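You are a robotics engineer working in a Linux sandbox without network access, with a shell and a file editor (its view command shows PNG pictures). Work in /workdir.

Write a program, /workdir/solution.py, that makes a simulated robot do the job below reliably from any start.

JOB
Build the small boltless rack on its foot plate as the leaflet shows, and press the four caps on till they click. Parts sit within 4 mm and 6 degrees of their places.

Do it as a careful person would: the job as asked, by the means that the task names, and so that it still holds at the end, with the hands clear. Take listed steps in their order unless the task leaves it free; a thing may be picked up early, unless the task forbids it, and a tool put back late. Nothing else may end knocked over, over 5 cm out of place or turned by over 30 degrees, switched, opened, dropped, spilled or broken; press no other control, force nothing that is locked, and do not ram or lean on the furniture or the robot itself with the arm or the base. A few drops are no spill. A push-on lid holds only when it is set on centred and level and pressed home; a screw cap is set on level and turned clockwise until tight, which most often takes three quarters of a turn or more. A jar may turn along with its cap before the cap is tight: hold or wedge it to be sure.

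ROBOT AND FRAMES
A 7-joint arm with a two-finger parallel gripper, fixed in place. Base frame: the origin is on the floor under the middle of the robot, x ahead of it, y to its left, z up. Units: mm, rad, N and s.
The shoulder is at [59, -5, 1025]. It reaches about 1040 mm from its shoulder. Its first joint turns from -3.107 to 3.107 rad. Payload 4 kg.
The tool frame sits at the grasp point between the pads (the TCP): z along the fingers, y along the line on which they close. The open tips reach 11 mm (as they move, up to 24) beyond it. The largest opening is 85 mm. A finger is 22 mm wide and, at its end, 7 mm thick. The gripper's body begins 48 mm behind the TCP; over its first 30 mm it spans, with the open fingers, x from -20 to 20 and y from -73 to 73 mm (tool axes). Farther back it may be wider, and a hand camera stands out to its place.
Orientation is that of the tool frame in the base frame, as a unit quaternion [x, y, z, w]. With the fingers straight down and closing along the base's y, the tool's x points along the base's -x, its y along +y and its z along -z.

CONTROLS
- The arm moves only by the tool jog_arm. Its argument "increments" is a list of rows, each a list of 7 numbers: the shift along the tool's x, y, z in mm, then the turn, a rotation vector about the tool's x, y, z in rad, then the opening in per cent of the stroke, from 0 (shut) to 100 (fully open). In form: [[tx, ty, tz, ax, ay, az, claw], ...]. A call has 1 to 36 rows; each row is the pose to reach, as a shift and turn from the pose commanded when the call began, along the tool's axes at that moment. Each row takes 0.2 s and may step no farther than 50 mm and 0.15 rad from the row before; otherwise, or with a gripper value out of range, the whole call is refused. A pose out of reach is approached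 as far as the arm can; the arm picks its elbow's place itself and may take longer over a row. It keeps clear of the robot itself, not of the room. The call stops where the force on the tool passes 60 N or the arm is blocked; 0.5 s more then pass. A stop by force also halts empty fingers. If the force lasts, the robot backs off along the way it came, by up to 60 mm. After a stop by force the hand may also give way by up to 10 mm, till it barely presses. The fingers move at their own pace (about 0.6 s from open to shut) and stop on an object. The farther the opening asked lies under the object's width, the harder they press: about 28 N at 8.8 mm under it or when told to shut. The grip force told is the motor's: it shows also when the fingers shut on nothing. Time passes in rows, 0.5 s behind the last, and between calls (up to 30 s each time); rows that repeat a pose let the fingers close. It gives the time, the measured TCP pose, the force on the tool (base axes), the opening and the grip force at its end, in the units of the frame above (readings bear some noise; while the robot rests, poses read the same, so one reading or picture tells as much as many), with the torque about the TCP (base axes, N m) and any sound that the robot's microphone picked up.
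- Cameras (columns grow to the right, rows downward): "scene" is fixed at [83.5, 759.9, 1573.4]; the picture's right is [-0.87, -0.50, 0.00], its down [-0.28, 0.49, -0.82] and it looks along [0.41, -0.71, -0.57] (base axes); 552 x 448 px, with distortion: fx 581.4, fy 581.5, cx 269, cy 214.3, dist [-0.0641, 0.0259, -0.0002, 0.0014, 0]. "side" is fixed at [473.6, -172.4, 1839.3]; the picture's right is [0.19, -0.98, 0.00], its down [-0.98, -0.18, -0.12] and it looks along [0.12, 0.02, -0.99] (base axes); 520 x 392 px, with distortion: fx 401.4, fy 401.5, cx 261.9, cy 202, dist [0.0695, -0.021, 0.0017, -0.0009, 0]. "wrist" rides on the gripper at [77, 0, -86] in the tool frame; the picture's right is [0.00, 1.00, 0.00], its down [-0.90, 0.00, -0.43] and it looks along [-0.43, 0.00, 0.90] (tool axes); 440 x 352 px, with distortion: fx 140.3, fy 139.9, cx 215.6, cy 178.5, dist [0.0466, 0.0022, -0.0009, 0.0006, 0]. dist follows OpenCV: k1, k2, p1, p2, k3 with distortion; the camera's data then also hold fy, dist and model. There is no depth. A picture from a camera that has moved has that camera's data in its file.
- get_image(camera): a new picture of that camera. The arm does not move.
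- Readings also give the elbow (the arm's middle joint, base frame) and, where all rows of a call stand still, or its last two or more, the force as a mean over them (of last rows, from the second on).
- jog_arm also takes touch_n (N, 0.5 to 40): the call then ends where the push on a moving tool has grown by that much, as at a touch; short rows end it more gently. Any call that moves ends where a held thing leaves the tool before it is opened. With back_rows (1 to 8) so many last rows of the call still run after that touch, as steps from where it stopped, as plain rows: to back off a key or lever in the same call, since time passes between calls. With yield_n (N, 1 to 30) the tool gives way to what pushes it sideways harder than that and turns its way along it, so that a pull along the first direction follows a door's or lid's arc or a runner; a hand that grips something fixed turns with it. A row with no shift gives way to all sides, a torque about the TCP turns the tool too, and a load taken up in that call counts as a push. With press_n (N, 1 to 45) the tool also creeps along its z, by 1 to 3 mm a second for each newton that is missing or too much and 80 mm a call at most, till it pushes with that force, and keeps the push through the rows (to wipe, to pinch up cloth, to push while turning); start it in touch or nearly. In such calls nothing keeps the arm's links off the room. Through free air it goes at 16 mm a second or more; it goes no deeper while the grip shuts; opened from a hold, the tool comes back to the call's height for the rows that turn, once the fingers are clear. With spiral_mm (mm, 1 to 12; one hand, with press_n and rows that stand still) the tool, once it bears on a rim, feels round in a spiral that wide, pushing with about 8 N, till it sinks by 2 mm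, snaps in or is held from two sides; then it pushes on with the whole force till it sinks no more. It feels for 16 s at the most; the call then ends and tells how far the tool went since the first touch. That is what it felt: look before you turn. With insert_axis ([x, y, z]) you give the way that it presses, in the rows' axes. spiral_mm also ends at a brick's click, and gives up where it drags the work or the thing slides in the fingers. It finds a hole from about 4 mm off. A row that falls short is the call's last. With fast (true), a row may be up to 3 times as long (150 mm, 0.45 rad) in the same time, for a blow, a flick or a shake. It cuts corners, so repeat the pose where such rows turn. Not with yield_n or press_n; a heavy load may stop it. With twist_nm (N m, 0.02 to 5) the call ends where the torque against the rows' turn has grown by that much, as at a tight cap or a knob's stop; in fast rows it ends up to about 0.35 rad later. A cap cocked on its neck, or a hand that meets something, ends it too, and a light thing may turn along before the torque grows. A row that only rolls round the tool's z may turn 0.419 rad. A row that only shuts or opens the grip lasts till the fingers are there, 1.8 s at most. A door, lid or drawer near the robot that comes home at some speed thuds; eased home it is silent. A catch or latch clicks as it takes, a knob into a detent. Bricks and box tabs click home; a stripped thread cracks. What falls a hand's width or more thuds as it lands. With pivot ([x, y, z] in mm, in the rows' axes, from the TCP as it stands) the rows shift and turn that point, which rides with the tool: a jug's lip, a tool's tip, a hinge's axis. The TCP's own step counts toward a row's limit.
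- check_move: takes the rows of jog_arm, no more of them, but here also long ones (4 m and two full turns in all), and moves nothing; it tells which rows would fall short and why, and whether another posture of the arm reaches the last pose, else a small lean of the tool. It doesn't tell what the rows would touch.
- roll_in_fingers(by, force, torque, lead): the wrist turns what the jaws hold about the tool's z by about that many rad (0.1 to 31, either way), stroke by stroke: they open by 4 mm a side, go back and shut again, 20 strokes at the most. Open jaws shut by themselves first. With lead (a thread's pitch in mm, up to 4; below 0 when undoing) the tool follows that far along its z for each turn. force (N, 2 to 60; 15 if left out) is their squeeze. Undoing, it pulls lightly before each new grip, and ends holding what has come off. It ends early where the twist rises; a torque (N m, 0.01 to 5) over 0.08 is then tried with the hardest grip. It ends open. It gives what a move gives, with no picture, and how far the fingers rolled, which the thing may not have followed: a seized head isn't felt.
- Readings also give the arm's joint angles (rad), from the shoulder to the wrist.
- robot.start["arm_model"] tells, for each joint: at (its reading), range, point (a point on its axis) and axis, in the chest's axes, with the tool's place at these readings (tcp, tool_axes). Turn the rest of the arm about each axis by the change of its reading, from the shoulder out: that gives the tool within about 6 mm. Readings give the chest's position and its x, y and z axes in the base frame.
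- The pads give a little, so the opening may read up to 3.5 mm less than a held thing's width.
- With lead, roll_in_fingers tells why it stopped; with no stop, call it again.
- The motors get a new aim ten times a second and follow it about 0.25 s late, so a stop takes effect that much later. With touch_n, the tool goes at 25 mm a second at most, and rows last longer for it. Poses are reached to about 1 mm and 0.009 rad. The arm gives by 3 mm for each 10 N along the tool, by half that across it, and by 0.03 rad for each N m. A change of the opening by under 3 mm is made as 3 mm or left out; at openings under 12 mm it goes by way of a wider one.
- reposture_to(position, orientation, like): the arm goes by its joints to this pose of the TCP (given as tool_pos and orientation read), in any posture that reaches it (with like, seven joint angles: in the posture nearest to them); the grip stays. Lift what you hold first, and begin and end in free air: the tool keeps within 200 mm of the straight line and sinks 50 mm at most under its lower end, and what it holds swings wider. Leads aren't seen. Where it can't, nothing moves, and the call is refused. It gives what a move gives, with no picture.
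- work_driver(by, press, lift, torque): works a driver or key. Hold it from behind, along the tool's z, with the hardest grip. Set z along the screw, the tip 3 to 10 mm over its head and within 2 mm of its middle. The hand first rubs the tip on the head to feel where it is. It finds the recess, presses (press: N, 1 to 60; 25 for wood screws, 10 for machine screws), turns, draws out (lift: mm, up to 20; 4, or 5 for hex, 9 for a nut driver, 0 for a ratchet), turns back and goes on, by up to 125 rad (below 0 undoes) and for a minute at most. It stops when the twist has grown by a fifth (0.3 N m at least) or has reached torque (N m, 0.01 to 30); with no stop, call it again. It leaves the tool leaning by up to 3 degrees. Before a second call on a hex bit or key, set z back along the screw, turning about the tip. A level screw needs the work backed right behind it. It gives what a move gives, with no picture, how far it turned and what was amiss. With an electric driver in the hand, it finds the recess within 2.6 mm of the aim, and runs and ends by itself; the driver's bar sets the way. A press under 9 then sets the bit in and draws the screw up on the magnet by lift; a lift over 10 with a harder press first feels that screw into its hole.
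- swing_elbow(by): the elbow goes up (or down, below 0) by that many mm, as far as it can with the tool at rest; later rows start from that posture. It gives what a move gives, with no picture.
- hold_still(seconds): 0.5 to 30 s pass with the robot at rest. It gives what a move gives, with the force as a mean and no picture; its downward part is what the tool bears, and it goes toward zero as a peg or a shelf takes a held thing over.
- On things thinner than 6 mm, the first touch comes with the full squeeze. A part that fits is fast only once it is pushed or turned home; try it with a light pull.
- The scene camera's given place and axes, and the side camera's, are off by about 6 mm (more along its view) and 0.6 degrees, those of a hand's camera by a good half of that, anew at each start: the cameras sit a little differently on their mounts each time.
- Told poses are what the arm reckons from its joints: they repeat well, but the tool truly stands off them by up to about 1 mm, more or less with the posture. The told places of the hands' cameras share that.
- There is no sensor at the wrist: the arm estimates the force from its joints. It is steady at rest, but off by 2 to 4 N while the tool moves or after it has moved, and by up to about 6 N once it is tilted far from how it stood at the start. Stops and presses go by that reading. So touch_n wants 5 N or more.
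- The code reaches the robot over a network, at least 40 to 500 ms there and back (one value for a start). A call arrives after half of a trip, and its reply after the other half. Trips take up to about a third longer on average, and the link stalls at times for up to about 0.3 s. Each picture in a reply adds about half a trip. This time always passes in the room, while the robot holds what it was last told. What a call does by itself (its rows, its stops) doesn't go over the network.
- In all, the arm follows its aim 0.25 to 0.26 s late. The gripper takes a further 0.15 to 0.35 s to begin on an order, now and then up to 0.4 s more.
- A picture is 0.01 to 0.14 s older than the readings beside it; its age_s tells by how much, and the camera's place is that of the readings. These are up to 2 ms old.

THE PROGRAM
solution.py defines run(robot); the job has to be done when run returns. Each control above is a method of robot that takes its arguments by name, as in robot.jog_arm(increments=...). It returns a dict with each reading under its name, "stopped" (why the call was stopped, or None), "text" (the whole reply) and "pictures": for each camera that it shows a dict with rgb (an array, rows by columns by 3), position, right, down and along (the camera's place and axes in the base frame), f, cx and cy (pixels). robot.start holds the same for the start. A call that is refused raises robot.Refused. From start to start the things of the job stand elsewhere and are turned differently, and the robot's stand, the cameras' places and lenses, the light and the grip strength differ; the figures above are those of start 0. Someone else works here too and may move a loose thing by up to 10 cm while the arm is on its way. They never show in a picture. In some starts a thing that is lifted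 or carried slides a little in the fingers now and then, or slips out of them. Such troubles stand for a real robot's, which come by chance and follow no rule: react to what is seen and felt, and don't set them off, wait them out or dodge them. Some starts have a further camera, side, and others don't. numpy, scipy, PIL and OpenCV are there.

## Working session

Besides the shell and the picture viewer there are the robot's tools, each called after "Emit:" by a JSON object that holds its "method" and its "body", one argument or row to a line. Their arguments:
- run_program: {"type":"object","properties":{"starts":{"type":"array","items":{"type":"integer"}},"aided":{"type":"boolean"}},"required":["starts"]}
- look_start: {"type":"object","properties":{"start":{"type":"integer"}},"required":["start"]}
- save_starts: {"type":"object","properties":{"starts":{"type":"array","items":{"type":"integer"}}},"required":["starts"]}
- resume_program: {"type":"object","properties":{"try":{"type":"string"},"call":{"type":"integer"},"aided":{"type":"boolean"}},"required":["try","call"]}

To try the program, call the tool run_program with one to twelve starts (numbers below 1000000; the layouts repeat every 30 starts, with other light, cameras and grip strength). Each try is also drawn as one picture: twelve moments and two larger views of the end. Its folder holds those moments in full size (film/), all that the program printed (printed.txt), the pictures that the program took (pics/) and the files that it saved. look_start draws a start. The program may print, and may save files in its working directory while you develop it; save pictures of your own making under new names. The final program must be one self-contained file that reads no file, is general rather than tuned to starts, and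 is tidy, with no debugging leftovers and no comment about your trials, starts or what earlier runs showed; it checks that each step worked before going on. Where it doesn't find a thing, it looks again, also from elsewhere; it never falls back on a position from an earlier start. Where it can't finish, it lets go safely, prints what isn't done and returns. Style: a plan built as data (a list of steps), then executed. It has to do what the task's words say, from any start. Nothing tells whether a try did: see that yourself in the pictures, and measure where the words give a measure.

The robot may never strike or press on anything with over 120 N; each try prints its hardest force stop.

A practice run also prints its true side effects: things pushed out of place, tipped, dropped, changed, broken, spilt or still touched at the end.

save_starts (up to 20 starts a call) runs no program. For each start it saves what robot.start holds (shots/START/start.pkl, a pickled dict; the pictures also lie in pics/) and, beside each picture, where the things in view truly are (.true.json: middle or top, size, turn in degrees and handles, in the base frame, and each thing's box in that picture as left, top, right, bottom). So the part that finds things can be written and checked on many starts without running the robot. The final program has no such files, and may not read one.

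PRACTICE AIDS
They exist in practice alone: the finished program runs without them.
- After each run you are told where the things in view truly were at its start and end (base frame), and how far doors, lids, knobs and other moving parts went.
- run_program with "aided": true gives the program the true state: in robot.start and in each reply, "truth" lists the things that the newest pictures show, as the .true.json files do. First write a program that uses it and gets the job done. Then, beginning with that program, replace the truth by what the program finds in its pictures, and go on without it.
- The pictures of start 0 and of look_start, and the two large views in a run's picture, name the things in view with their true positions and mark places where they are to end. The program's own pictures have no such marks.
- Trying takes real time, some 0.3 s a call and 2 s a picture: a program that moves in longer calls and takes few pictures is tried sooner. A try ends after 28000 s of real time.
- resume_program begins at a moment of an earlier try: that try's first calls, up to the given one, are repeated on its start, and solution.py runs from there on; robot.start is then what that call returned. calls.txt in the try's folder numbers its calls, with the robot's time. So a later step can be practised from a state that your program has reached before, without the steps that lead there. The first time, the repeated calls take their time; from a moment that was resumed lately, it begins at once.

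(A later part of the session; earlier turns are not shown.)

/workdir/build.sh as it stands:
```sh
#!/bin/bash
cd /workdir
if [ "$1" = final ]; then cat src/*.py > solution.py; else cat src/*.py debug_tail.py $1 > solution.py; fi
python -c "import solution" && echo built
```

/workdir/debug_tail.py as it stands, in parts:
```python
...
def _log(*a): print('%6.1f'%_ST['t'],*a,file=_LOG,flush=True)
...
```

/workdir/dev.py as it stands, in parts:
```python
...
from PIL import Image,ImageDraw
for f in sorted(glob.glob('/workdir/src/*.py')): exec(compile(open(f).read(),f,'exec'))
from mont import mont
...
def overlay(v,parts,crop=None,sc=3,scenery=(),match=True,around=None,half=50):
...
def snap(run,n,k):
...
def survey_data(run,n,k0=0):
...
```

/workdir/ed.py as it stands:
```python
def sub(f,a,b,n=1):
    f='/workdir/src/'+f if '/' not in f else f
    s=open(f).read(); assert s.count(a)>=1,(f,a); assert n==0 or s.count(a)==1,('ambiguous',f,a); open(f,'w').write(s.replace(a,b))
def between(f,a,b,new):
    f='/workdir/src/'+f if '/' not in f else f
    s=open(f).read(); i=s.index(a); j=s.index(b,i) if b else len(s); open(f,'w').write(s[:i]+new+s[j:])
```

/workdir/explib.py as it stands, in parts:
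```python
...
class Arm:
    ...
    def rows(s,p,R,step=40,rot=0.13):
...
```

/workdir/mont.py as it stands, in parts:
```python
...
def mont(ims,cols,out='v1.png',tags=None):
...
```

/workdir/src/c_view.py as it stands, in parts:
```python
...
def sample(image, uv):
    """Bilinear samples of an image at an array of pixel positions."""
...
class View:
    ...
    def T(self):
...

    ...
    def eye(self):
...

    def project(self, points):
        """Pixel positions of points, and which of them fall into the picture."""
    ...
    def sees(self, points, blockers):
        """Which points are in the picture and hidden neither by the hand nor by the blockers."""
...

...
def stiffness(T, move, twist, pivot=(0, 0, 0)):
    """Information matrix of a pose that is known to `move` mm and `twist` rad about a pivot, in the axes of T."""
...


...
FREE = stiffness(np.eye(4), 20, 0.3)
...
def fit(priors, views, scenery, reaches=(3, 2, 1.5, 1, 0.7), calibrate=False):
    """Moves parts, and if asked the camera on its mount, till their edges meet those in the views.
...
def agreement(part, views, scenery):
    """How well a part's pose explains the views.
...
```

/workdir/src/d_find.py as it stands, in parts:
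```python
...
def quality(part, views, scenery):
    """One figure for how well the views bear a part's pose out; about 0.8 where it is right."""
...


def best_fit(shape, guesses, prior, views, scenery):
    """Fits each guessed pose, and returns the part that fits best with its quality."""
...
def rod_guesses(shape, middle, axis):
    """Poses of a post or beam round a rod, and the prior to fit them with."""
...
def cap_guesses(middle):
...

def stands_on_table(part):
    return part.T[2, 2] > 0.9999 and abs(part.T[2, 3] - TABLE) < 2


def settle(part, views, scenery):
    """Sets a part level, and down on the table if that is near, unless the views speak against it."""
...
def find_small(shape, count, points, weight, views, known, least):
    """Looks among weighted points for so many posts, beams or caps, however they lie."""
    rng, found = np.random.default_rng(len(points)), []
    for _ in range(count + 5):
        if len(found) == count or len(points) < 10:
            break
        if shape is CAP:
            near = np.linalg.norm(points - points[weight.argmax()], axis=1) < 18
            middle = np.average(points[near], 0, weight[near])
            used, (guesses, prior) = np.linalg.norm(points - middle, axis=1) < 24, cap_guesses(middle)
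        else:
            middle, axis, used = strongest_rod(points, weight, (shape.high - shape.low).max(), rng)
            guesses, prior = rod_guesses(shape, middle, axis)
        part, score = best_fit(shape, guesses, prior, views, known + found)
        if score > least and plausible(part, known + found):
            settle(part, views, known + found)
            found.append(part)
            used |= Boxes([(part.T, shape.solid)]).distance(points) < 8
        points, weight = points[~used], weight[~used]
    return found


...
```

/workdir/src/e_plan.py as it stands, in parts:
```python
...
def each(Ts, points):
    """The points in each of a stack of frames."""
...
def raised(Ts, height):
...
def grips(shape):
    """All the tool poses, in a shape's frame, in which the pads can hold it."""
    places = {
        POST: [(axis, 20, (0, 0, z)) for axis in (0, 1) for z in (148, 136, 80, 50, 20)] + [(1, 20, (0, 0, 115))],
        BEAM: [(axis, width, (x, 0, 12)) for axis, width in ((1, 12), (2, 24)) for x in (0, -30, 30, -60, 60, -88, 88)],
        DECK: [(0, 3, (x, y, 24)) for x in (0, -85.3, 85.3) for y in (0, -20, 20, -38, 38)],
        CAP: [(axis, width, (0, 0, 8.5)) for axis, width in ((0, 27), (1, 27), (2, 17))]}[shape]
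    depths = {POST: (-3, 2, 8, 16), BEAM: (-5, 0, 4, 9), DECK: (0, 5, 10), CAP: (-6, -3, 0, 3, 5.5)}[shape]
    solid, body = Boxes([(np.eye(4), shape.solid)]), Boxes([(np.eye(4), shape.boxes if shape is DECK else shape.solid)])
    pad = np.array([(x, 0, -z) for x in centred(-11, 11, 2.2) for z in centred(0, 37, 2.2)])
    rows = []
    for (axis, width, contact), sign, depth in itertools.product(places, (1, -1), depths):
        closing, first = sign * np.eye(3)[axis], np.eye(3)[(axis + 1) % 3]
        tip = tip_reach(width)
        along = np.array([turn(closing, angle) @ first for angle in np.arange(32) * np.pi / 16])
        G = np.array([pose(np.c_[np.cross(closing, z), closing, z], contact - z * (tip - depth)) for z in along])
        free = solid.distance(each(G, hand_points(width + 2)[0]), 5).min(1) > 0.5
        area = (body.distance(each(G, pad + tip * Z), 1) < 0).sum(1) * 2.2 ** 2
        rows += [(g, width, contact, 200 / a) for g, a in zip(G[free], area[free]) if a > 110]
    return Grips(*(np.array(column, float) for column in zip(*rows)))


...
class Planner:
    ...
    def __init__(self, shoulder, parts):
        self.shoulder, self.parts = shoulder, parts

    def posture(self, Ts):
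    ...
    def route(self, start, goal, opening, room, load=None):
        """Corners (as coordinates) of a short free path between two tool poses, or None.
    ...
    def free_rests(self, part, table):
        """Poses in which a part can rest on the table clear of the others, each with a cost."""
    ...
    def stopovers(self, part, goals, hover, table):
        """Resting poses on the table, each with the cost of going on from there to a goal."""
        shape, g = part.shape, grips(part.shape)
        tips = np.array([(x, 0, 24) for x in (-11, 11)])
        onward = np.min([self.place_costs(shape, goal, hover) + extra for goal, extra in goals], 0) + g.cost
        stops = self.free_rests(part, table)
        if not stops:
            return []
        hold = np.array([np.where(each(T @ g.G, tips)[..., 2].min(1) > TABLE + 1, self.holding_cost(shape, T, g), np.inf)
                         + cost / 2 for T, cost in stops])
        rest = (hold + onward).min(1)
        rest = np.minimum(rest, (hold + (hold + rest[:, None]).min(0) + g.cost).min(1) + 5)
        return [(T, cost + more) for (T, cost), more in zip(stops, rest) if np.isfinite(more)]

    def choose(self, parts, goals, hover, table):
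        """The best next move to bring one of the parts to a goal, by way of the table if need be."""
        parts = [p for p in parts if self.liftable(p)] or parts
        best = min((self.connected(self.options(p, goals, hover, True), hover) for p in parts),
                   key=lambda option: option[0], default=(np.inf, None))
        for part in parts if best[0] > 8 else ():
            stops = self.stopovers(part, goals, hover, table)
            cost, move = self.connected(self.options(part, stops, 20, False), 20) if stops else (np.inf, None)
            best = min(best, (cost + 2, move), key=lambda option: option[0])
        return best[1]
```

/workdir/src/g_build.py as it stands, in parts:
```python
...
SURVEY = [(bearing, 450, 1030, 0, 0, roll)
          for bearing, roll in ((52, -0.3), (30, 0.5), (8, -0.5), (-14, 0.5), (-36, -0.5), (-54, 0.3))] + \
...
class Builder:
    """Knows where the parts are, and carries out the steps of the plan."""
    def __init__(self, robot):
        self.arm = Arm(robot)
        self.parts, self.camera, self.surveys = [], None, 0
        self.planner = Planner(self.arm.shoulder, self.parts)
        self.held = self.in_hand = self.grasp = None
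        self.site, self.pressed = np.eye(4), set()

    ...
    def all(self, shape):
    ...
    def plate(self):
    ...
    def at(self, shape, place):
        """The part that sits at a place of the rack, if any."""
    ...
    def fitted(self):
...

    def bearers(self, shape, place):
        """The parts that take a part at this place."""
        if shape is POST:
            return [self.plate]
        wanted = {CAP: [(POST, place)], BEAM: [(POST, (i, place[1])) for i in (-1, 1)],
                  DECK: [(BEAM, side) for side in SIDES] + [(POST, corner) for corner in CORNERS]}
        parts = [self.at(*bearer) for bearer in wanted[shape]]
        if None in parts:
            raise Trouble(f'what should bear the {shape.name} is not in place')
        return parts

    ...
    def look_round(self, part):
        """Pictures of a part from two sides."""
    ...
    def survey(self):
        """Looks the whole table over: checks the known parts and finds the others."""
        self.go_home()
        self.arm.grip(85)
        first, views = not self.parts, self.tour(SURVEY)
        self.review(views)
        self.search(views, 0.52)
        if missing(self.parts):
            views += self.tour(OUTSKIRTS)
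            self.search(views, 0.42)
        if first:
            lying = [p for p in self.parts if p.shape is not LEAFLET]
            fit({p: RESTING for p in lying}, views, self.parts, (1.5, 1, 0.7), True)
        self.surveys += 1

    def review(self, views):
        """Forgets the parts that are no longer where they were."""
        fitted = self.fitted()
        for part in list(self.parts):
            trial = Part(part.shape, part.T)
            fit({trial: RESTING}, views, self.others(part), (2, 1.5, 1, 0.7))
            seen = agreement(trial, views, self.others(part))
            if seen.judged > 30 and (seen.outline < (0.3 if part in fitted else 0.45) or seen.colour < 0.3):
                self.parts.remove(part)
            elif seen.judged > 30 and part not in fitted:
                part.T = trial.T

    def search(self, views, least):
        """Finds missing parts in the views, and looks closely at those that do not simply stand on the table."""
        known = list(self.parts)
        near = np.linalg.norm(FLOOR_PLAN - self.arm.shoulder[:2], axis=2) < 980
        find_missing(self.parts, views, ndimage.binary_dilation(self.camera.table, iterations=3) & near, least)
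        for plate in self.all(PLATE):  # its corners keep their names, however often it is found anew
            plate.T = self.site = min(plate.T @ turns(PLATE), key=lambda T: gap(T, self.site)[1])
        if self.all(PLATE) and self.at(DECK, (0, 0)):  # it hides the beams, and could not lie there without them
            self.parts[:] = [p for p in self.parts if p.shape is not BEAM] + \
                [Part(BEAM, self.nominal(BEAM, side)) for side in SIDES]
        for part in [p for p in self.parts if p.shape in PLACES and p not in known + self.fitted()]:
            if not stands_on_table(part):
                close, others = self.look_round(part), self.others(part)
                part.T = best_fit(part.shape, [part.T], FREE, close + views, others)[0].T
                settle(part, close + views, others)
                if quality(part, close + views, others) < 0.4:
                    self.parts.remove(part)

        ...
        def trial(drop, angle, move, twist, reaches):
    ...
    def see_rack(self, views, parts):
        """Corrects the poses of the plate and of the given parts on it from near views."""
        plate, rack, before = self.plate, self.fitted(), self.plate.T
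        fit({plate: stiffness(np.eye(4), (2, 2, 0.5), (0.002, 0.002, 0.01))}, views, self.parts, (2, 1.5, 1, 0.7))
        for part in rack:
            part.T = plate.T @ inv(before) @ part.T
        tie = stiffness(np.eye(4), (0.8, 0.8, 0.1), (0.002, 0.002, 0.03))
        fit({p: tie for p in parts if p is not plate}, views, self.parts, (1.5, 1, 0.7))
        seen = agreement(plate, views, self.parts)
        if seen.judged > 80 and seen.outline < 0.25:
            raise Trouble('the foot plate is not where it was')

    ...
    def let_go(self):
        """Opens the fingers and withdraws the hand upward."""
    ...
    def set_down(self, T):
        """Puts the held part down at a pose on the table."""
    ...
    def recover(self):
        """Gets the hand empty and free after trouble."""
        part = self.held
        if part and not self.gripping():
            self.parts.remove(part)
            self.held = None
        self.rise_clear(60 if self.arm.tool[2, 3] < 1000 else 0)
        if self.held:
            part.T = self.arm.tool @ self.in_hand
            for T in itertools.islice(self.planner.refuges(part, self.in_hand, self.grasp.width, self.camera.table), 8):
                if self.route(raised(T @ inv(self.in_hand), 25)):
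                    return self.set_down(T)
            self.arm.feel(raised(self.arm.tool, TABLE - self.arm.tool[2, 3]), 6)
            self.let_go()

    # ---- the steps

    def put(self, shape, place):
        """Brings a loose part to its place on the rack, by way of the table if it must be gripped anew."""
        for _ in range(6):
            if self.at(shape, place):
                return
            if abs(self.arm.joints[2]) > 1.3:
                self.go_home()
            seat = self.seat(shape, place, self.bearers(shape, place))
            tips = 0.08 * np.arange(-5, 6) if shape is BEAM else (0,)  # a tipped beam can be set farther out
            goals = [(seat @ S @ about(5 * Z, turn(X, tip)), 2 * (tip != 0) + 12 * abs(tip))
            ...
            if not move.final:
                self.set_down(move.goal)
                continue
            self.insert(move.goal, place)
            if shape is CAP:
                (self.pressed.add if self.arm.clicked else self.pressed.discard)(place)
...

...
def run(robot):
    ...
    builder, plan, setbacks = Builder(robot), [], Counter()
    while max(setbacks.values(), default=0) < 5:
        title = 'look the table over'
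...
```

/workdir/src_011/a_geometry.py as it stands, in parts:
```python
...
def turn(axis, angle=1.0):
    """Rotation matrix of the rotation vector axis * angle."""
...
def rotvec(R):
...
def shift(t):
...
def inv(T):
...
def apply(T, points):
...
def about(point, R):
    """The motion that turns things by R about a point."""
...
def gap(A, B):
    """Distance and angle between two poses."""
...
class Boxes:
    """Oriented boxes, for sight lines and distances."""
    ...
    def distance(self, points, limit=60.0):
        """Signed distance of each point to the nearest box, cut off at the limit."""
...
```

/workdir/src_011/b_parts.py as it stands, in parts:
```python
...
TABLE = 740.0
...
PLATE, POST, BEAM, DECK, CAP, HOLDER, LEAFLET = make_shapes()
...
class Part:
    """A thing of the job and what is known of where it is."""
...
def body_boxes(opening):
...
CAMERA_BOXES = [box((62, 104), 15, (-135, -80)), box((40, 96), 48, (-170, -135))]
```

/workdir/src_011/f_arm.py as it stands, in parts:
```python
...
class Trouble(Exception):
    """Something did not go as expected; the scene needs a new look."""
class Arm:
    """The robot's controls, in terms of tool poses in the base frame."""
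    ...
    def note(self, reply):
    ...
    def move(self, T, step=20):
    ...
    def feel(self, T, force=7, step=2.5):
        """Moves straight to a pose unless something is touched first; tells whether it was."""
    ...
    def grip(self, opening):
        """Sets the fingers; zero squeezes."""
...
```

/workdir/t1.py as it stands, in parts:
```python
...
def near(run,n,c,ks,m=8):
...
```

```bash
cd /workdir; sed -n 42,48p src/a_geometry.py; cp -r src src_013; cat > e1.py <<'EOF'
from ed import *
sub('d_find.py','''def stands_on_table(part):''','''def overturned(shape, T):
    return T @ about(shape.middle, turn(X, np.pi))


def lookalikes(part):
    """The part's pose, and others that it may have been mistaken for from afar."""
    if part.shape is POST:  # its slots repeat along it
        return [T @ shift(11.25 * k * Z) for T in (part.T, overturned(POST, part.T)) for k in range(-2, 3)]
    if part.shape is BEAM:
        return [part.T] + rod_guesses(BEAM, part.centre, part.T[:3, 0])[0]
    return [part.T] + (cap_guesses(part.centre)[0] if part.shape is CAP else [])


def blackness(cap, views, scenery):
    """How strongly the views show a cap's open end as black as only its hollow is."""
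    mouth, out = apply(cap.T, [(x, y, 0) for x in (-5, 0, 5) for y in (-5, 0, 5)]), -cap.T[:3, 2]
    blockers, total = Boxes([(p.T, p.shape.boxes) for p in scenery]), 0.0
    for view in views:
        ray = view.eye - mouth.mean(0)
        pixels = 27 * view.focal[0] * (ray @ out) / (ray @ ray)
        if pixels > 3 and view.sees(mouth, blockers).all():
            light = np.median(sample(view.features, view.project(mouth)[0])[:, 0])
            total += min(pixels, 10) * np.clip(math.log((0.15 + 0.07 * max(out[2], 0)) / light), -0.7, 0.7)
    return total


def orient(part, views, scenery):
    """Turns the pose of a cap or beam over if the views show its hollow or its hooks on the other side."""
    def support(T):
        if part.shape is CAP:
            return blackness(Part(CAP, T), views, scenery) + T[2, 2]
        seen = agreement(Part(BEAM, T), views, scenery)
        return (seen.outline - 0.5) * seen.judged + 3 * T[2, 2]

    if part.shape in (CAP, BEAM):
        part.T = max(part.T, overturned(part.shape, part.T), key=support)


def stands_on_table(part):''')
sub('d_find.py','''            settle(part, views, known + found)
''','''            settle(part, views, known + found)
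            orient(part, views, known + found)
''')
sub('g_build.py','''            if not stands_on_table(part):
                close, others = self.look_round(part), self.others(part)
                part.T = best_fit(part.shape, [part.T], FREE, close + views, others)[0].T
                settle(part, close + views, others)
                if quality(part, close + views, others) < 0.4:
''','''            if self.surveys or not stands_on_table(part):
                both, others = self.look_round(part) + views, self.others(part)
                part.T = best_fit(part.shape, lookalikes(part), FREE, both, others)[0].T
                settle(part, both, others)
                orient(part, both, others)
                if quality(part, both, others) < 0.4:
''')
sub('g_build.py','and looks closely at those that do not simply stand on the table.','and looks closely at those that have fallen or been moved.')
sub('g_build.py','''            elif seen.judged > 30 and part not in fitted:
                part.T = trial.T
''','''            elif seen.judged > 30 and part not in fitted:
                self.relocate(part, trial.T)
''')
sub('g_build.py','''    def bearers(self, shape, place):''','''    def relocate(self, part, T):
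        """Notes a new pose of a part; the plate takes along what is fitted on it."""
        change = T @ inv(part.T)
        for moved in [part] + (self.fitted() if part.shape is PLATE else []):
            moved.T = change @ moved.T

    def bearers(self, shape, place):''')
sub('g_build.py','''        plate, rack, before = self.plate, self.fitted(), self.plate.T
        fit({plate: stiffness(np.eye(4), (2, 2, 0.5), (0.002, 0.002, 0.01))}, views, self.parts, (2, 1.5, 1, 0.7))
        for part in rack:
            part.T = plate.T @ inv(before) @ part.T
''','''        plate, trial = self.plate, Part(PLATE, self.plate.T)
        tie = stiffness(np.eye(4), (2, 2, 0.5), (0.002, 0.002, 0.01))
        fit({trial: tie}, views, self.others(plate), (2, 1.5, 1, 0.7))
        self.relocate(plate, trial.T)
''')
sub('g_build.py','''                if self.route(raised(T @ inv(self.in_hand), 25)):
                    return self.set_down(T)
            self.arm.feel(raised(self.arm.tool, TABLE - self.arm.tool[2, 3]), 6)
            self.let_go()
''','''                if self.route(raised(T @ inv(self.in_hand), 25)):
                    self.set_down(T)
                    break
            else:
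                self.arm.feel(raised(self.arm.tool, TABLE - self.arm.tool[2, 3]), 6)
                self.let_go()
            self.doubtful = part
''')
sub('g_build.py','self.held = self.in_hand = self.grasp = None','self.held = self.in_hand = self.grasp = self.doubtful = None')
sub('g_build.py','''        self.review(views)
''','''        self.review(views)
        self.doubtful = None
''')
sub('g_build.py','''            if seen.judged > 30 and (seen.outline < (0.3 if part in fitted else 0.45) or seen.colour < 0.3):
''','''            gone = seen.judged > 30 and (seen.outline < (0.3 if part in fitted else 0.45) or seen.colour < 0.3)
            if gone or part is self.doubtful:
''')
sub('g_build.py','Forgets the parts that are no longer where they were.','Forgets the parts that are no longer where they were, and one that gave trouble, to find them anew.')
# grips: the part must not poke into the gripper's body
sub('e_plan.py','''        area = (body.distance''','''        hand = Boxes([(np.eye(4), np.array(body_boxes(width) + CAMERA_BOXES))])
        free &= hand.distance(each(np.linalg.inv(G), shape.points), 5).min(1) > 3
        area = (body.distance''')
# no stopover twice
sub('e_plan.py','''        self.shoulder, self.parts = shoulder, parts
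''','''        self.shoulder, self.parts, self.visited = shoulder, parts, []
''')
sub('e_plan.py','''        stops = self.free_rests(part, table)
        if not stops:''','''        stops = [(T, cost) for T, cost in self.free_rests(part, table)
                 if not any(np.less(gap(T, past), (70, 0.3)).all() for past in self.visited)]
        if not stops:''')
sub('e_plan.py','''            best = min(best, (cost + 2, move), key=lambda option: option[0])
''','''            best = min(best, (cost + 2 + 4 * len(self.visited), move), key=lambda option: option[0])
''')
sub('g_build.py','''        for _ in range(6):
            if self.at(shape, place):''','''        self.planner.visited.clear()
        for _ in range(7):
            if self.at(shape, place):''')
sub('g_build.py','''                self.set_down(move.goal)
                continue
''','''                self.set_down(move.goal)
                self.planner.visited.append(move.goal)
                continue
''')
EOF
python e1.py; cat > dropper.py <<'EOF'


# ---- practice only: lets parts fall while they are carried, to exercise the recovery
_DR={'n':0,'rng':None}
_follow=Arm.follow
def _fo(arm,Ts):
    b=_ST['b']
    if _DR['rng'] is None: _DR['rng']=np.random.default_rng(int(abs(arm.tool[:3,3]).sum()*1000))
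    rng=_DR['rng']
    if b and b.held and len(Ts)>14 and _DR['n']<6 and rng.random()<{CAP:.45,BEAM:.4,POST:.2,DECK:.3}[b.held.shape] and _DR.get(b.held.shape,0)<(3 if b.held.shape is CAP else 1):
        k=rng.integers(6,len(Ts)); _DR['n']+=1; _DR[b.held.shape]=_DR.get(b.held.shape,0)+1
        if k>6: _follow(arm,Ts[:k-4])
        _log('DROP',b.held.shape.name,np.round(apply(Ts[k]@b.in_hand,b.held.shape.middle)))
        part=Ts[max(k-4,0):k+1] if k>6 else Ts[:k+1]
        steps=inv(arm.tool)@part; rows=np.c_[steps[:,:3,3],rotvec(steps[:,:3,:3]),np.zeros(len(steps))]; rows[-3:,6]=(b.grasp.width+16)/.85
        arm.note(arm.robot.jog_arm(increments=rows.tolist())); arm.grip(b.grasp.width+16); arm.grip(0)
        raise Trouble('the part fell out of the fingers')
    _follow(arm,Ts)
Arm.follow=_fo
_recover=Builder.recover
def _rc(b):
    _recover(b)
Builder.recover=_rc
_Counter=Counter
EOF
sed -i 's/while max(setbacks.values(), default=0) < 5/while max(setbacks.values(), default=0) < 6/' src/g_build.py; ./build.sh dropper.py; cat > t5.py <<'EOF'
exec(open('dev.py').read())
print({s.name:len(grips(s).G) for s in (POST,BEAM,DECK,CAP)})
EOF
python t5.py; sed -i 's#/workdir/src/\*#/workdir/src_013/*#' dev.py; python t5.py; sed -i 's#/workdir/src_013/\*#/workdir/src/*#' dev.py; cat tdet2.py | head -30
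```

```text
def inv(T):
    return pose(T[:3, :3].T, -T[:3, :3].T @ T[:3, 3])


def apply(T, points):
    return np.asarray(points, float) @ T[:3, :3].T + T[:3, 3]

built
{'post': 2074, 'beam': 2256, 'deck': 906, 'cap': 872}
{'post': 2102, 'beam': 2768, 'deck': 990, 'cap': 872}
exec(open('/workdir/dev.py').read())
THR=float(os.environ.get('THR',.15))
for a in sys.argv[1:]:
    run,n=a.split(':'); n=int(n); t=time.time()
    if run=='008':
        L=rec(n); cam,V=mkviews(L); T=alltruth(L)
        cam.table=table_top(V); large=[]; [large.extend(filter(None,[find_flat(s,V,large)])) for s in (PLATE,LEAFLET,DECK)]; large=[p for p in large if p.shape is not LEAFLET]; fit({p:RESTING for p in large},V,[],(3,3,2,1.5,1,1,.7),calibrate=True)
    else:
        V,_,table,T=survey_data(run,n); V[0].camera.table=table
    table=V[0].camera.table; parts=[]
    near=np.linalg.norm(FLOOR_PLAN-(60,0),axis=2)<980
    find_missing(parts,V,ndimage.binary_dilation(table,iterations=3)&near,.52)
    print(a,'%.0fs'%(time.time()-t),[x for x in compare(parts,T) if not x.startswith('leaf')],'minq',[round(min(quality(p,V,parts) for p in parts if p.shape is s),2).item() for s in (POST,BEAM,CAP)],flush=True)
```

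```bash
cd /workdir; cat >> debug_tail.py <<'EOF'
_orient=orient
def orient(part,views,scenery):
    T=part.T; _orient(part,views,scenery)
    if part.shape is CAP and (_ST['b'].surveys or part.T[2,2]<.9): _log('  orient cap',np.round(part.centre),'up %.1f'%part.T[2,2],'flipped' if gap(T,part.T)[1]>1 else '','%.1f/%.1f'%(blackness(part,views,scenery),blackness(Part(CAP,overturned(CAP,part.T)),views,scenery)))
EOF
./build.sh dropper.py; export OMP_NUM_THREADS=1; (python tdet2.py 012:12 012:17 012:18 012:22 > /tmp/o1 &  python tdet2.py 012:24 012:26 012:27 012:28 > /tmp/o2; wait); cat /tmp/o1 /tmp/o2 | cut -c1-250
```

```text
built
012:12 30s ['MISS post[353.0, 38.0, 820.0]'] minq [0.73, 0.76, 0.92]
012:17 26s [] minq [0.73, 0.89, 0.91]
012:18 30s [] minq [0.71, 0.86, 0.86]
012:22 23s [] minq [0.68, 0.84, 0.72]
012:24 29s [] minq [0.77, 0.91, 0.92]
012:26 29s ['beam[407, -509, 752] d[2.3, -2.5, 0.1] y0.0 t0/0', 'deck[798, -523, 758] d[1.8, -0.5, 2.9] y-0.0 t0/0'] minq [0.82, 0.89, 0.93]
012:27 25s [] minq [0.81, 0.86, 0.95]
012:28 26s [] minq [0.66, 0.79, 0.88]
```

Emit:
{"method": "run_program", "body": {
  "starts": [14,16,19,20,23,29],
  "aided": true
}}

```text
start 14: the program ran to its end; ended at 2758 s after 872 calls; force stops 0; side effects: none; picture: runs/016_start14/film.png
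truly, at the start (base frame, mm): rack foot plate middle [629.0, -117.0, 761.0], turned 1.0 degrees; rack post middle [466.0, 228.0, 820.0], turned 35.0 degrees; rack post middle [534.0, 314.0, 820.0], turned -4.0 degrees; rack post middle [477.0, 50.0, 820.0], turned -139.0 degrees; rack post middle [562.0, 16.0, 820.0], turned -67.0 degrees; rack beam middle [495.0, -383.0, 752.0], turned 88.0 degrees; rack beam middle [409.0, -540.0, 752.0], turned 93.0 degrees; rack deck middle [717.0, -471.0, 758.0], turned 150.0 degrees; post cap middle [418.0, 42.0, 748.0], turned -55.0 degrees; post cap middle [691.0, 36.0, 748.0], turned -2.0 degrees; post cap middle [532.0, 23.0, 748.0], turned -89.0 degrees; post cap middle [801.0, 206.0, 748.0], turned 68.0 degrees; post holder middle [673.0, 130.0, 760.0], turned -90.0 degrees; rack leaflet middle [914.0, -63.0, 873.0], turned -84.0 degrees
truly, at the end (base frame, mm): rack foot plate middle [629.0, -117.0, 761.0], turned 1.0 degrees; rack post middle [508.0, -60.0, 832.0], turned 1.0 degrees; rack post middle [750.0, -175.0, 832.0], turned 1.0 degrees; rack post middle [510.0, -180.0, 832.0], turned -179.0 degrees; rack post middle [748.0, -54.0, 832.0], turned 1.0 degrees; rack beam middle [628.0, -57.0, 863.0], turned -179.0 degrees; rack beam middle [630.0, -177.0, 863.0], turned -179.0 degrees; rack deck middle [629.0, -116.0, 885.0], turned 1.0 degrees; post cap middle [599.0, -2.0, 748.0], turned 16.0 degrees; post cap middle [749.0, -175.0, 908.0], turned 93.0 degrees; post cap middle [601.0, -360.0, 748.0], turned 90.0 degrees
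hook in beam 2: the part fell out of the fingers
lay the deck on: the deck is not where it was
set cap 1 on: the part fell out of the fingers
set cap 1 on: the part fell out of the fingers
set cap 2 on: the part fell out of the fingers
set cap 2 on: the cap would not go in
set cap 2 on: the cap does not sit at its place
stand post 1: no post can be reached
stand post 1: no loose post was found
stand post 1: no loose post was found
stand post 1: there is no free path
stand post 1: no post can be reached
stand post 1: no post can be reached
Not done: stand post 1, stand post 2, set cap 1 on, press cap 1 home, set cap 2 on, press cap 2 home, set cap 3 on, press cap 3 home, set cap 4 on, press cap 4 home

start 16: the program ran to its end; ended at 1348 s after 512 calls; force stops 0; side effects: none; picture: runs/016_start16/film.png
truly, at the start (base frame, mm): rack foot plate middle [649.0, -96.0, 761.0], turned 164.0 degrees; rack post middle [487.0, 202.0, 820.0], turned 4.0 degrees; rack post middle [850.0, 176.0, 820.0], turned -11.0 degrees; rack post middle [637.0, 348.0, 820.0], turned 84.0 degrees; rack post middle [694.0, 202.0, 836.0], turned -28.0 degrees; rack beam middle [521.0, -379.0, 752.0], turned -96.0 degrees; rack beam middle [473.0, -399.0, 752.0], turned -94.0 degrees; rack deck middle [674.0, -528.0, 758.0], turned 109.0 degrees; post cap middle [519.0, 246.0, 748.0], turned 80.0 degrees; post cap middle [568.0, 386.0, 748.0], turned -122.0 degrees; post cap middle [711.0, 323.0, 748.0], turned 60.0 degrees; post cap middle [500.0, 140.0, 748.0], turned 71.0 degrees; post holder middle [730.0, 195.0, 760.0], turned -97.0 degrees
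truly, at the end (base frame, mm): rack foot plate middle [649.0, -96.0, 761.0], turned 164.0 degrees; rack post middle [747.0, -187.0, 832.0], turned -16.0 degrees; rack post middle [550.0, -5.0, 832.0], turned 164.0 degrees; rack post middle [517.0, -121.0, 832.0], turned 164.0 degrees; rack post middle [780.0, -72.0, 832.0], turned -16.0 degrees; rack beam middle [633.0, -154.0, 863.0], turned -16.0 degrees; rack beam middle [666.0, -38.0, 863.0], turned -16.0 degrees; rack deck middle [649.0, -96.0, 885.0], turned 164.0 degrees; post cap middle [747.0, -187.0, 908.0], turned 74.0 degrees; post cap middle [517.0, -121.0, 908.0], turned 74.0 degrees; post cap middle [780.0, -72.0, 908.0], turned -17.0 degrees; post cap middle [551.0, -5.0, 908.0], turned 73.0 degrees
stand post 2: the part fell out of the fingers
set cap 1 on: the part fell out of the fingers
set cap 1 on: the part fell out of the fingers
set cap 2 on: the part fell out of the fingers
The rack is built and its four caps have clicked home.

start 19: the program ran to its end; ended at 3363 s after 1106 calls; force stops 0; side effects: none; picture: runs/016_start19/film.png
truly, at the start (base frame, mm): rack foot plate middle [557.0, -261.0, 761.0], turned -170.0 degrees; rack post middle [612.0, 227.0, 820.0], turned -81.0 degrees; rack post middle [686.0, -57.0, 820.0], turned -10.0 degrees; rack post middle [482.0, 178.0, 820.0], turned 128.0 degrees; rack post middle [546.0, -14.0, 820.0], turned 158.0 degrees; rack beam middle [373.0, -265.0, 752.0], turned 88.0 degrees; rack beam middle [429.0, -554.0, 752.0], turned -85.0 degrees; rack deck middle [607.0, -525.0, 758.0], turned -20.0 degrees; post cap middle [398.0, 109.0, 748.0], turned 91.0 degrees; post cap middle [453.0, 62.0,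 748.0], turned 93.0 degrees; post cap middle [623.0, -43.0, 748.0], turned 41.0 degrees; post cap middle [425.0, 248.0, 748.0], turned -152.0 degrees; post holder middle [623.0, 80.0, 760.0], turned -90.0 degrees
truly, at the end (base frame, mm): rack foot plate middle [557.0, -261.0, 761.0], turned -170.0 degrees; rack post middle [666.0, -182.0, 832.0], turned -171.0 degrees; rack post middle [450.0, -340.0, 832.0], turned -170.0 degrees; rack post middle [686.0, -300.0, 832.0], turned -170.0 degrees; rack post middle [429.0, -221.0, 832.0], turned -171.0 degrees; rack beam middle [548.0, -202.0, 863.0], turned -170.0 degrees; rack beam middle [568.0, -320.0, 863.0], turned 10.0 degrees; rack deck middle [558.0, -262.0, 885.0], turned 10.0 degrees; post cap middle [450.0, -340.0, 909.0], turned -171.0 degrees; post cap middle [685.0, -300.0, 908.0], turned -170.0 degrees; post cap middle [430.0, -221.0, 908.0], turned 10.0 degrees; post cap middle [666.0, -182.0, 908.0], turned 100.0 degrees
stand post 3: the part fell out of the fingers
stand post 4: the part fell out of the fingers
hook in beam 1: the part fell out of the fingers
set cap 1 on: the part fell out of the fingers
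set cap 1 on: the part fell out of the fingers
set cap 1 on: the part fell out of the fingers
set cap 1 on: the part fell out of the fingers
hook in beam 1: no beam can be reached
stand post 1: there is no free path
stand post 1: there is no free path
stand post 1: no post can be reached
stand post 1: no post can be reached
stand post 1: no post can be reached
stand post 1: no post can be reached
Not done: stand post 1, set cap 1 on, press cap 1 home, set cap 2 on, press cap 2 home, set cap 4 on, press cap 4 home

start 20: the program ran to its end; ended at 990 s after 316 calls; force stops 0; side effects: none; picture: runs/016_start20/film.png
truly, at the start (base frame, mm): rack foot plate middle [540.0, -204.0, 761.0], turned -10.0 degrees; rack post middle [368.0, 76.0, 820.0], turned -16.0 degrees; rack post middle [571.0, -21.0, 820.0], turned -13.0 degrees; rack post middle [500.0, 280.0, 820.0], turned 13.0 degrees; rack post middle [714.0, 168.0, 820.0], turned 26.0 degrees; rack beam middle [484.0, -471.0, 752.0], turned -90.0 degrees; rack beam middle [377.0, -520.0, 752.0], turned -72.0 degrees; rack deck middle [618.0, -440.0, 758.0], turned -89.0 degrees; post cap middle [506.0, 185.0, 748.0], turned 33.0 degrees; post cap middle [753.0, 269.0, 748.0], turned -33.0 degrees; post cap middle [441.0, 242.0, 748.0], turned -37.0 degrees; post cap middle [464.0, 25.0, 748.0], turned 94.0 degrees; post holder middle [623.0, 130.0, 760.0], turned -90.0 degrees
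truly, at the end (base frame, mm): rack foot plate middle [540.0, -204.0, 761.0], turned -10.0 degrees; rack post middle [669.0, -166.0, 832.0], turned 170.0 degrees; rack post middle [648.0, -284.0, 832.0], turned 169.0 degrees; rack post middle [703.0, -254.0, 756.0], turned -96.0 degrees; rack post middle [411.0, -242.0, 832.0], turned 170.0 degrees; rack beam middle [484.0, -471.0, 752.0], turned -90.0 degrees; rack beam middle [377.0, -520.0, 752.0], turned -72.0 degrees; rack deck middle [618.0, -440.0, 758.0], turned -89.0 degrees; post cap middle [506.0, 185.0, 748.0], turned 33.0 degrees; post cap middle [753.0, 269.0, 748.0], turned -33.0 degrees; post cap middle [441.0, 242.0, 748.0], turned -37.0 degrees; post cap middle [464.0, 25.0, 748.0], turned 94.0 degrees
stand post 1: the part fell out of the fingers
stand post 4: no post can be reached
stand post 4: no post can be reached
stand post 4: no post can be reached
stand post 4: no post can be reached
stand post 4: no post can be reached
stand post 4: no post can be reached
Not done: stand post 4, hook in beam 1, hook in beam 2, lay the deck on, set cap 1 on, press cap 1 home, set cap 2 on, press cap 2 home, set cap 3 on, press cap 3 home, set cap 4 on, press cap 4 home

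start 23: the program ran to its end; ended at 1304 s after 429 calls; force stops 0; side effects: none; picture: runs/016_start23/film.png
truly, at the start (base frame, mm): rack foot plate middle [581.0, -144.0, 761.0], turned 7.0 degrees; rack post middle [635.0, 33.0, 820.0], turned 31.0 degrees; rack post middle [509.0, 287.0, 820.0], turned 101.0 degrees; rack post middle [375.0, 166.0, 820.0], turned 65.0 degrees; rack post middle [394.0, -133.0, 820.0], turned 80.0 degrees; rack beam middle [578.0, -305.0, 752.0], turned 173.0 degrees; rack beam middle [402.0, -492.0, 752.0], turned 84.0 degrees; rack deck middle [627.0, -580.0, 758.0], turned 151.0 degrees; post cap middle [515.0, 155.0, 748.0], turned -5.0 degrees; post cap middle [814.0, 135.0, 748.0], turned 145.0 degrees; post cap middle [392.0, 97.0, 748.0], turned -71.0 degrees; post cap middle [493.0, 67.0, 748.0], turned -105.0 degrees; post holder middle [623.0, 130.0, 760.0], turned -90.0 degrees
truly, at the end (base frame, mm): rack foot plate middle [581.0, -144.0, 761.0], turned 7.0 degrees; rack post middle [470.0, -218.0, 832.0], turned 7.0 degrees; rack post middle [693.0, -69.0, 832.0], turned 7.0 degrees; rack post middle [455.0, -99.0, 832.0], turned 7.0 degrees; rack post middle [707.0, -188.0, 832.0], turned -173.0 degrees; rack beam middle [589.0, -204.0, 863.0], turned -173.0 degrees; rack beam middle [574.0, -84.0, 863.0], turned -173.0 degrees; rack deck middle [582.0, -144.0, 885.0], turned -173.0 degrees; post cap middle [692.0, -69.0, 908.0], turned 6.0 degrees; post cap middle [456.0, -99.0, 909.0], turned -173.0 degrees; post cap middle [471.0, -218.0, 908.0], turned -83.0 degrees; post cap middle [707.0, -188.0, 908.0], turned 7.0 degrees; post holder middle [623.0, 130.0, 760.0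], turned -90.0 degrees
stand post 3: the part fell out of the fingers
set cap 1 on: the part fell out of the fingers
set cap 4 on: the part fell out of the fingers
The rack is built and its four caps have clicked home.

start 29: the program ran to its end; ended at 1127 s after 409 calls; force stops 0; side effects: none; picture: runs/016_start29/film.png
truly, at the start (base frame, mm): rack foot plate middle [601.0, -267.0, 761.0], turned 89.0 degrees; rack post middle [723.0, -185.0, 820.0], turned 113.0 degrees; rack post middle [529.0, 63.0, 820.0], turned 96.0 degrees; rack post middle [680.0, 163.0, 820.0], turned 140.0 degrees; rack post middle [509.0, 137.0, 820.0], turned 147.0 degrees; rack beam middle [492.0, -543.0, 752.0], turned -110.0 degrees; rack beam middle [363.0, -585.0, 752.0], turned 78.0 degrees; rack deck middle [685.0, -642.0, 758.0], turned -43.0 degrees; post cap middle [464.0, -82.0, 748.0], turned 33.0 degrees; post cap middle [417.0, 129.0, 748.0], turned 26.0 degrees; post cap middle [390.0, -28.0, 748.0], turned -65.0 degrees; post cap middle [412.0, -100.0, 748.0], turned 70.0 degrees; post holder middle [623.0, 30.0, 760.0], turned -90.0 degrees
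truly, at the end (base frame, mm): rack foot plate middle [601.0, -267.0, 761.0], turned 89.0 degrees; rack post middle [539.0, -386.0, 832.0], turned 89.0 degrees; rack post middle [662.0, -147.0, 832.0], turned 89.0 degrees; rack post middle [659.0, -387.0, 832.0], turned 89.0 degrees; rack post middle [543.0, -146.0, 832.0], turned 89.0 degrees; rack beam middle [662.0, -267.0, 863.0], turned -91.0 degrees; rack beam middle [623.0, -306.0, 758.0], turned 87.0 degrees; rack deck middle [685.0, -642.0, 758.0], turned -43.0 degrees; post cap middle [487.0, -105.0, 748.0], turned 71.0 degrees; post cap middle [417.0, 129.0, 748.0], turned 26.0 degrees; post cap middle [390.0, -28.0, 748.0], turned -65.0 degrees; post cap middle [434.0, -154.0, 748.0], turned 89.0 degrees; post holder middle [623.0, 30.0, 760.0], turned -90.0 degrees
stand post 3: the part fell out of the fingers
hook in beam 1: the part fell out of the fingers
hook in beam 2: no beam can be reached
hook in beam 2: no beam can be reached
hook in beam 2: no beam can be reached
hook in beam 2: no beam can be reached
hook in beam 2: no beam can be reached
hook in beam 2: no beam can be reached
Not done: hook in beam 2, lay the deck on, set cap 1 on, press cap 1 home, set cap 2 on, press cap 2 home, set cap 3 on, press cap 3 home, set cap 4 on, press cap 4 home
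```

```bash
cd /workdir; cat > sv.sh <<'EOF'
#!/bin/bash
# sv.sh run start from to : short story
awk -v a=${3:-0} -v b=${4:-99999} '$1>=a && $1<=b' /workdir/runs/$1_start$2/log.txt | grep -E "SURVEY|TROUBLE|DROP|orient|TAKE|Error" | sed -e 's/SURVEY cpu.*leaf[^ ]* post[^ ]*/SV/' -e 's/contact \[[^]]*\] //' -e 's/roll 0.00 //' -e 's/open [0-9.]* //' -e 's/\. /,/g' -e 's/  */ /g' | cut -c1-${5:-290}
EOF
chmod +x sv.sh; ./sv.sh 016 14 880 2000; echo; ./sv.sh 016 19 1950 2800
```

```text
 902.7 orient cap [799,-32,748.] up -1.0 flipped 9.9/0.0
 926.9 orient cap [798,-33,748.] up -1.0 flipped 14.0/0.0
 926.9 SV post[510,-179,831] post[748,-54,832] post[508,-58,832] post[750,-175,832] cap[419,43,748] cap[692,37,748] cap[533,23,748] deck[629,-114,885] cap[798,-33,748]t179 beam[630,-177,863] beam[628,-57,863]
 926.9 TAKE [692, 37,748.] close 1 lean 23/22 final
 959.4 DROP cap [ 691,-154, 957.]
 964.9 TROUBLE the part fell out of the fingers
1061.0 orient cap [ 692,-144, 887.] up 1.0 0.0/-18.4
1082.4 orient cap [ 692,-144, 886.] up 1.0 0.0/-31.4
1082.4 SV post[510,-179,832] post[748,-54,832] post[508,-59,832] post[750,-174,832] cap[418,43,748] cap[533,23,748] deck[629,-114,885] cap[799,-33,748]t179 cap[692,-144,886] beam[631,-177,863] beam[628,-57,863]
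1082.4 TAKE [ 692,-144, 886.] close 1 lean 11/11 final
1134.0 TAKE [533, 23,748.] close 0 lean 23/23 final
1160.8 DROP cap [652,-12,909.]
1166.2 TROUBLE the part fell out of the fingers
1266.6 orient cap [645, 32,748.] up 1.0 0.0/-1.9
1290.0 orient cap [645, 32,748.] up 1.0 0.0/0.3
1290.0 SV post[511,-179,832] post[748,-54,832] post[508,-59,832] post[751,-174,832] cap[419,43,748] deck[630,-114,885] cap[798,-32,748]t179 cap[751,-175,908] cap[645,32,748] beam[631,-177,863] beam[628,-57,863]
1290.0 TAKE [645, 32,748.] close 0 lean 11/11 final
1424.0 TROUBLE the cap would not go in
1540.6 orient cap [ 602,-360, 748.] up 1.0 0.0/2.0
1566.3 orient cap [ 601,-360, 748.] up -1.0 flipped 5.2/0.0
1566.3 SV post[511,-179,832] post[747,-54,833] post[508,-59,832] post[749,-174,833] cap[419,43,748] deck[629,-114,886] cap[799,-33,748]t179 cap[749,-175,909] cap[601,-360,748]t179 beam[630,-176,864] beam[628,-57,864]
1566.3 TAKE [419, 43,748.] close 0 lean 11/11 final
1627.9 TROUBLE the cap does not sit at its place
1718.0 orient cap [599, -1,748.] up -1.0 flipped 5.3/0.0
1755.1 orient cap [599, -1,748.] up -1.0 flipped 10.1/0.0
1846.2 SV cap[705,-66,1067] deck[635,-111,1022] cap[706,-154,1067] cap[602,-360,748]t179 beam[635,-156,978] beam[633,-70,981] foot[629,-117,761] post[508,-59,832] cap[599,-1,748]t179 post[511,-179,831] post[820,47,782]t66
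1846.2 TROUBLE no post can be reached

2217.9 SV post[662,-185,827]t19 post[684,-300,827]t19 post[457,-334,826]t19 post[434,-220,825]t19 cap[685,-300,899]t19 cap[663,-185,898]t19 cap[458,-334,897]t19 deck[556,-262,885] beam[555,-206,857]t89
2217.9 TROUBLE no beam can be reached
2304.8 orient cap [ 450,-340, 909.] up 1.0 0.0/-18.2
2380.2 orient cap [ 636,-311, 765.] up 0.0 flipped 0.0/0.0
2397.1 orient cap [ 633,-309, 766.] up 0.2 flipped 0.0/0.0
2397.1 SV post[662,-185,827]t19 post[684,-300,827]t19 post[457,-334,826]t19 post[434,-220,825]t19 cap[685,-300,899]t19 deck[557,-262,885] foot[556,-260,761] cap[450,-340,909] beam[566,-319,864] beam[546,-201,864]
2397.1 TAKE [ 457,-334, 826.] close 1 lean 49/45 stopover [460,240,740.]
2415.6 TROUBLE there is no free path
2579.6 SV post[665,-184,818]t33 post[685,-302,819]t33 post[457,-334,826]t19 post[436,-221,816]t33 deck[556,-262,885] foot[556,-261,761] cap[450,-340,909] beam[566,-320,864] beam[546,-201,863]
2579.6 TAKE [ 457,-334, 826.] close 1 lean 49/45 stopover [460,240,740.]
2611.8 TROUBLE there is no free path
2704.6 orient cap [ 479,-348, 756.] up 1.0 0.0/-18.0
2736.9 orient cap [ 482,-344, 743.] up 1.0 0.0/0.0
2791.8 SV post[688,-302,799]t53 deck[557,-262,885] foot[557,-261,761] cap[450,-340,909] post[666,-182,834] cap[482,-344,743]t12 post[449,-340,832] post[429,-221,832] beam[567,-319,864] beam[547,-201,863]
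2791.8 TROUBLE no post can be reached
```

```bash
cd /workdir; cat > e1.py <<'EOF'
from ed import *
sub('g_build.py','''        change = T @ inv(part.T)
        for moved in [part] + (self.fitted() if part.shape is PLATE else []):
            moved.T = change @ moved.T
''','''        for other in self.fitted() if part.shape is PLATE else ():
            other.T = T @ inv(part.T) @ other.T
        part.T = T
''')
EOF
python e1.py; grep -h "orient cap" runs/016_start{16,19,23}/log.txt | cut -c1-90 | head -24; cat > t2.py <<'EOF'
exec(open('t1.py').read().split("if __name__")[0])
def pics(run,n,t0,t1): return [int(l.split()[-1]) for l in open(f'runs/{run}_start{n}/log.txt') if ' PIC ' in l and t0<float(l.split()[0])<t1]
if __name__=='__main__':
  ims=[]
  for n,c,t0,t1 in ((14,(799,-33,748),800,930),(14,(645,32,748),1170,1305),(14,(601,-360,748),1450,1570),(14,(599,-1,748),1630,1760),(14,(419,43,748),1450,1580)):
    L=near('016',n,np.array(c),pics('016',n,t0,t1),8)
    ims+=[overlay(v,[],around=c,half=20,sc=4) for d,k,v in L]+[Image.new('RGB',(160,160))]*(8-len(L))
  mont(ims,8)
EOF
OMP_NUM_THREADS=1 python t2.py
```

```text
 726.5   orient cap [636. 316. 748.] up 1.0  0.0/-29.9
 750.0   orient cap [636. 316. 748.] up 1.0  0.0/-42.4
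 855.0   orient cap [532.  45. 748.] up -1.0 flipped 2.5/0.0
 875.0   orient cap [532.  45. 748.] up -1.0 flipped 9.6/0.0
1032.9   orient cap [535. 210. 748.] up 1.0  0.0/-48.2
1055.3   orient cap [535. 210. 749.] up 1.0  0.0/-60.7
1085.2   orient cap [591. -85. 753.] up 0.0  -2.2/-5.2
1109.5   orient cap [591. -85. 753.] up 0.0 flipped 3.5/-7.6
1217.2   orient cap [505. 212. 748.] up 1.0  0.0/-6.2
1241.4   orient cap [505. 212. 748.] up -1.0 flipped 6.7/0.0
1360.3   orient cap [ 697. -444.  748.] up -1.0 flipped 9.3/0.0
1385.2   orient cap [ 697. -444.  748.] up -1.0 flipped 14.3/0.0
1507.7   orient cap [468.  65. 748.] up 1.0  0.0/-1.4
1532.3   orient cap [468.  65. 748.] up -1.0 flipped 11.9/0.0
2304.8   orient cap [ 450. -340.  909.] up 1.0  0.0/-18.2
2380.2   orient cap [ 636. -311.  765.] up 0.0 flipped 0.0/0.0
2397.1   orient cap [ 633. -309.  766.] up 0.2 flipped 0.0/0.0
2704.6   orient cap [ 479. -348.  756.] up 1.0  0.0/-18.0
2736.9   orient cap [ 482. -344.  743.] up 1.0  0.0/0.0
2907.8   orient cap [ 640. -313.  756.] up 1.0  0.0/-9.5
2932.4   orient cap [ 635. -311.  765.] up -0.0  0.0/-4.0
2986.2   orient cap [ 640. -313.  756.] up 1.0  0.0/-9.5
3003.6   orient cap [ 634. -309.  766.] up -0.2  0.0/-2.2
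 792.1   orient cap [ 650. -171.  888.] up 1.0  0.0/-5.8
```

View /workdir/v1.png

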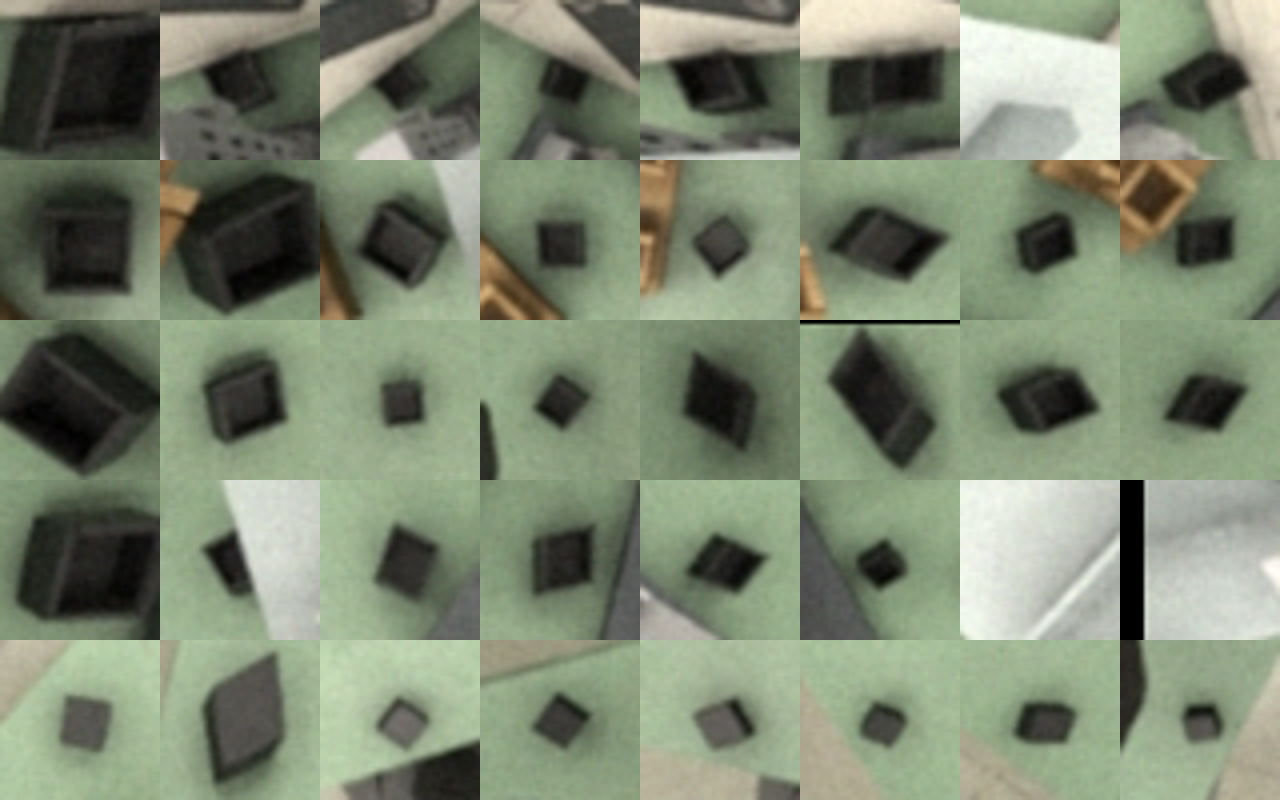

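```bash
cd /workdir; cat > t6.py <<'EOF'
exec(open('t2.py').read().split("if __name__")[0])
def low(c,T,z,v,scen):
    B=Boxes([(p.T,p.shape.boxes) for p in scen])
    P=apply(T,[(x,y,z) for x in np.linspace(-8,8,5) for y in np.linspace(-8,8,5)]); n=T[:3,2]*(1 if z else -1)
    d=v.eye-P.mean(0); px=27*v.focal[0]*(d@n)/(d@d)
    if px>4 and v.sees(P,B).all(): return round(px),round(float(np.percentile(sample(v.features,v.project(P)[0])[:,0],15)),2)
for n,c,t0,t1 in ((14,(799,-33,748),800,930),(14,(645,32,748),1170,1305),(14,(601,-360,748),1450,1570),(14,(599,-1,748),1630,1760),(16,(532,45,748),770,880),(19,(505,212,748),1130,1250),(19,(468,65,748),1420,1535)):
    ks=pics('016',n,t0,t1); L=near('016',n,np.array(c),ks,14); parts=snap('016',n,ks[-1]+1)[1]
    p=min((q for q in parts if q.shape is CAP),key=lambda q:np.linalg.norm(q.centre-c))
    print(n,sorted(filter(None,(low(c,p.T,17*(p.T[2,2]>0),v,[q for q in parts if q is not p]) for d,k,v in L))))
A=[]
for n in (12,17,18,22,24,26,27,28):
    V,parts,tab,T=survey_data('012',n)
    A+=list(filter(None,(low(0,p.T,17,v,[q for q in parts if q is not p]) for p in parts if p.shape is CAP for v in V)))
print(len(A),np.percentile([a[1] for a in A],(0,2,10,50)))
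for n,c,ks,k2 in ((7,(480,-519,754),range(50,72),72),(7,(560,380,754),range(40,72),72),(15,(834,32,754),range(40,122),122),(15,(521,101,754),range(91,122),122)):
    L=near('013',n,np.array(c),ks,12); parts=snap('013',n,k2)[1]
    p=min((q for q in parts if q.shape is CAP),key=lambda q:np.linalg.norm(q.centre-c))
    print(n,[sorted(filter(None,(low(c,p.T,z,v,[q for q in parts if q is not p]) for d,k,v in L))) for z in (0,17)])
EOF
OMP_NUM_THREADS=1 python t6.py
```

```text
Traceback (most recent call last):
  File "/workdir/t6.py", line 1, in <module>
    exec(open('t2.py').read().split("if __name__")[0])
    ~~~~^^^^^^^^^^^^^^^^^^^^^^^^^^^^^^^^^^^^^^^^^^^^^^
  File "<string>", line 1
    exec(open('t1.py').read().split("
                                    ^
SyntaxError: unterminated string literal (detected at line 1)
```

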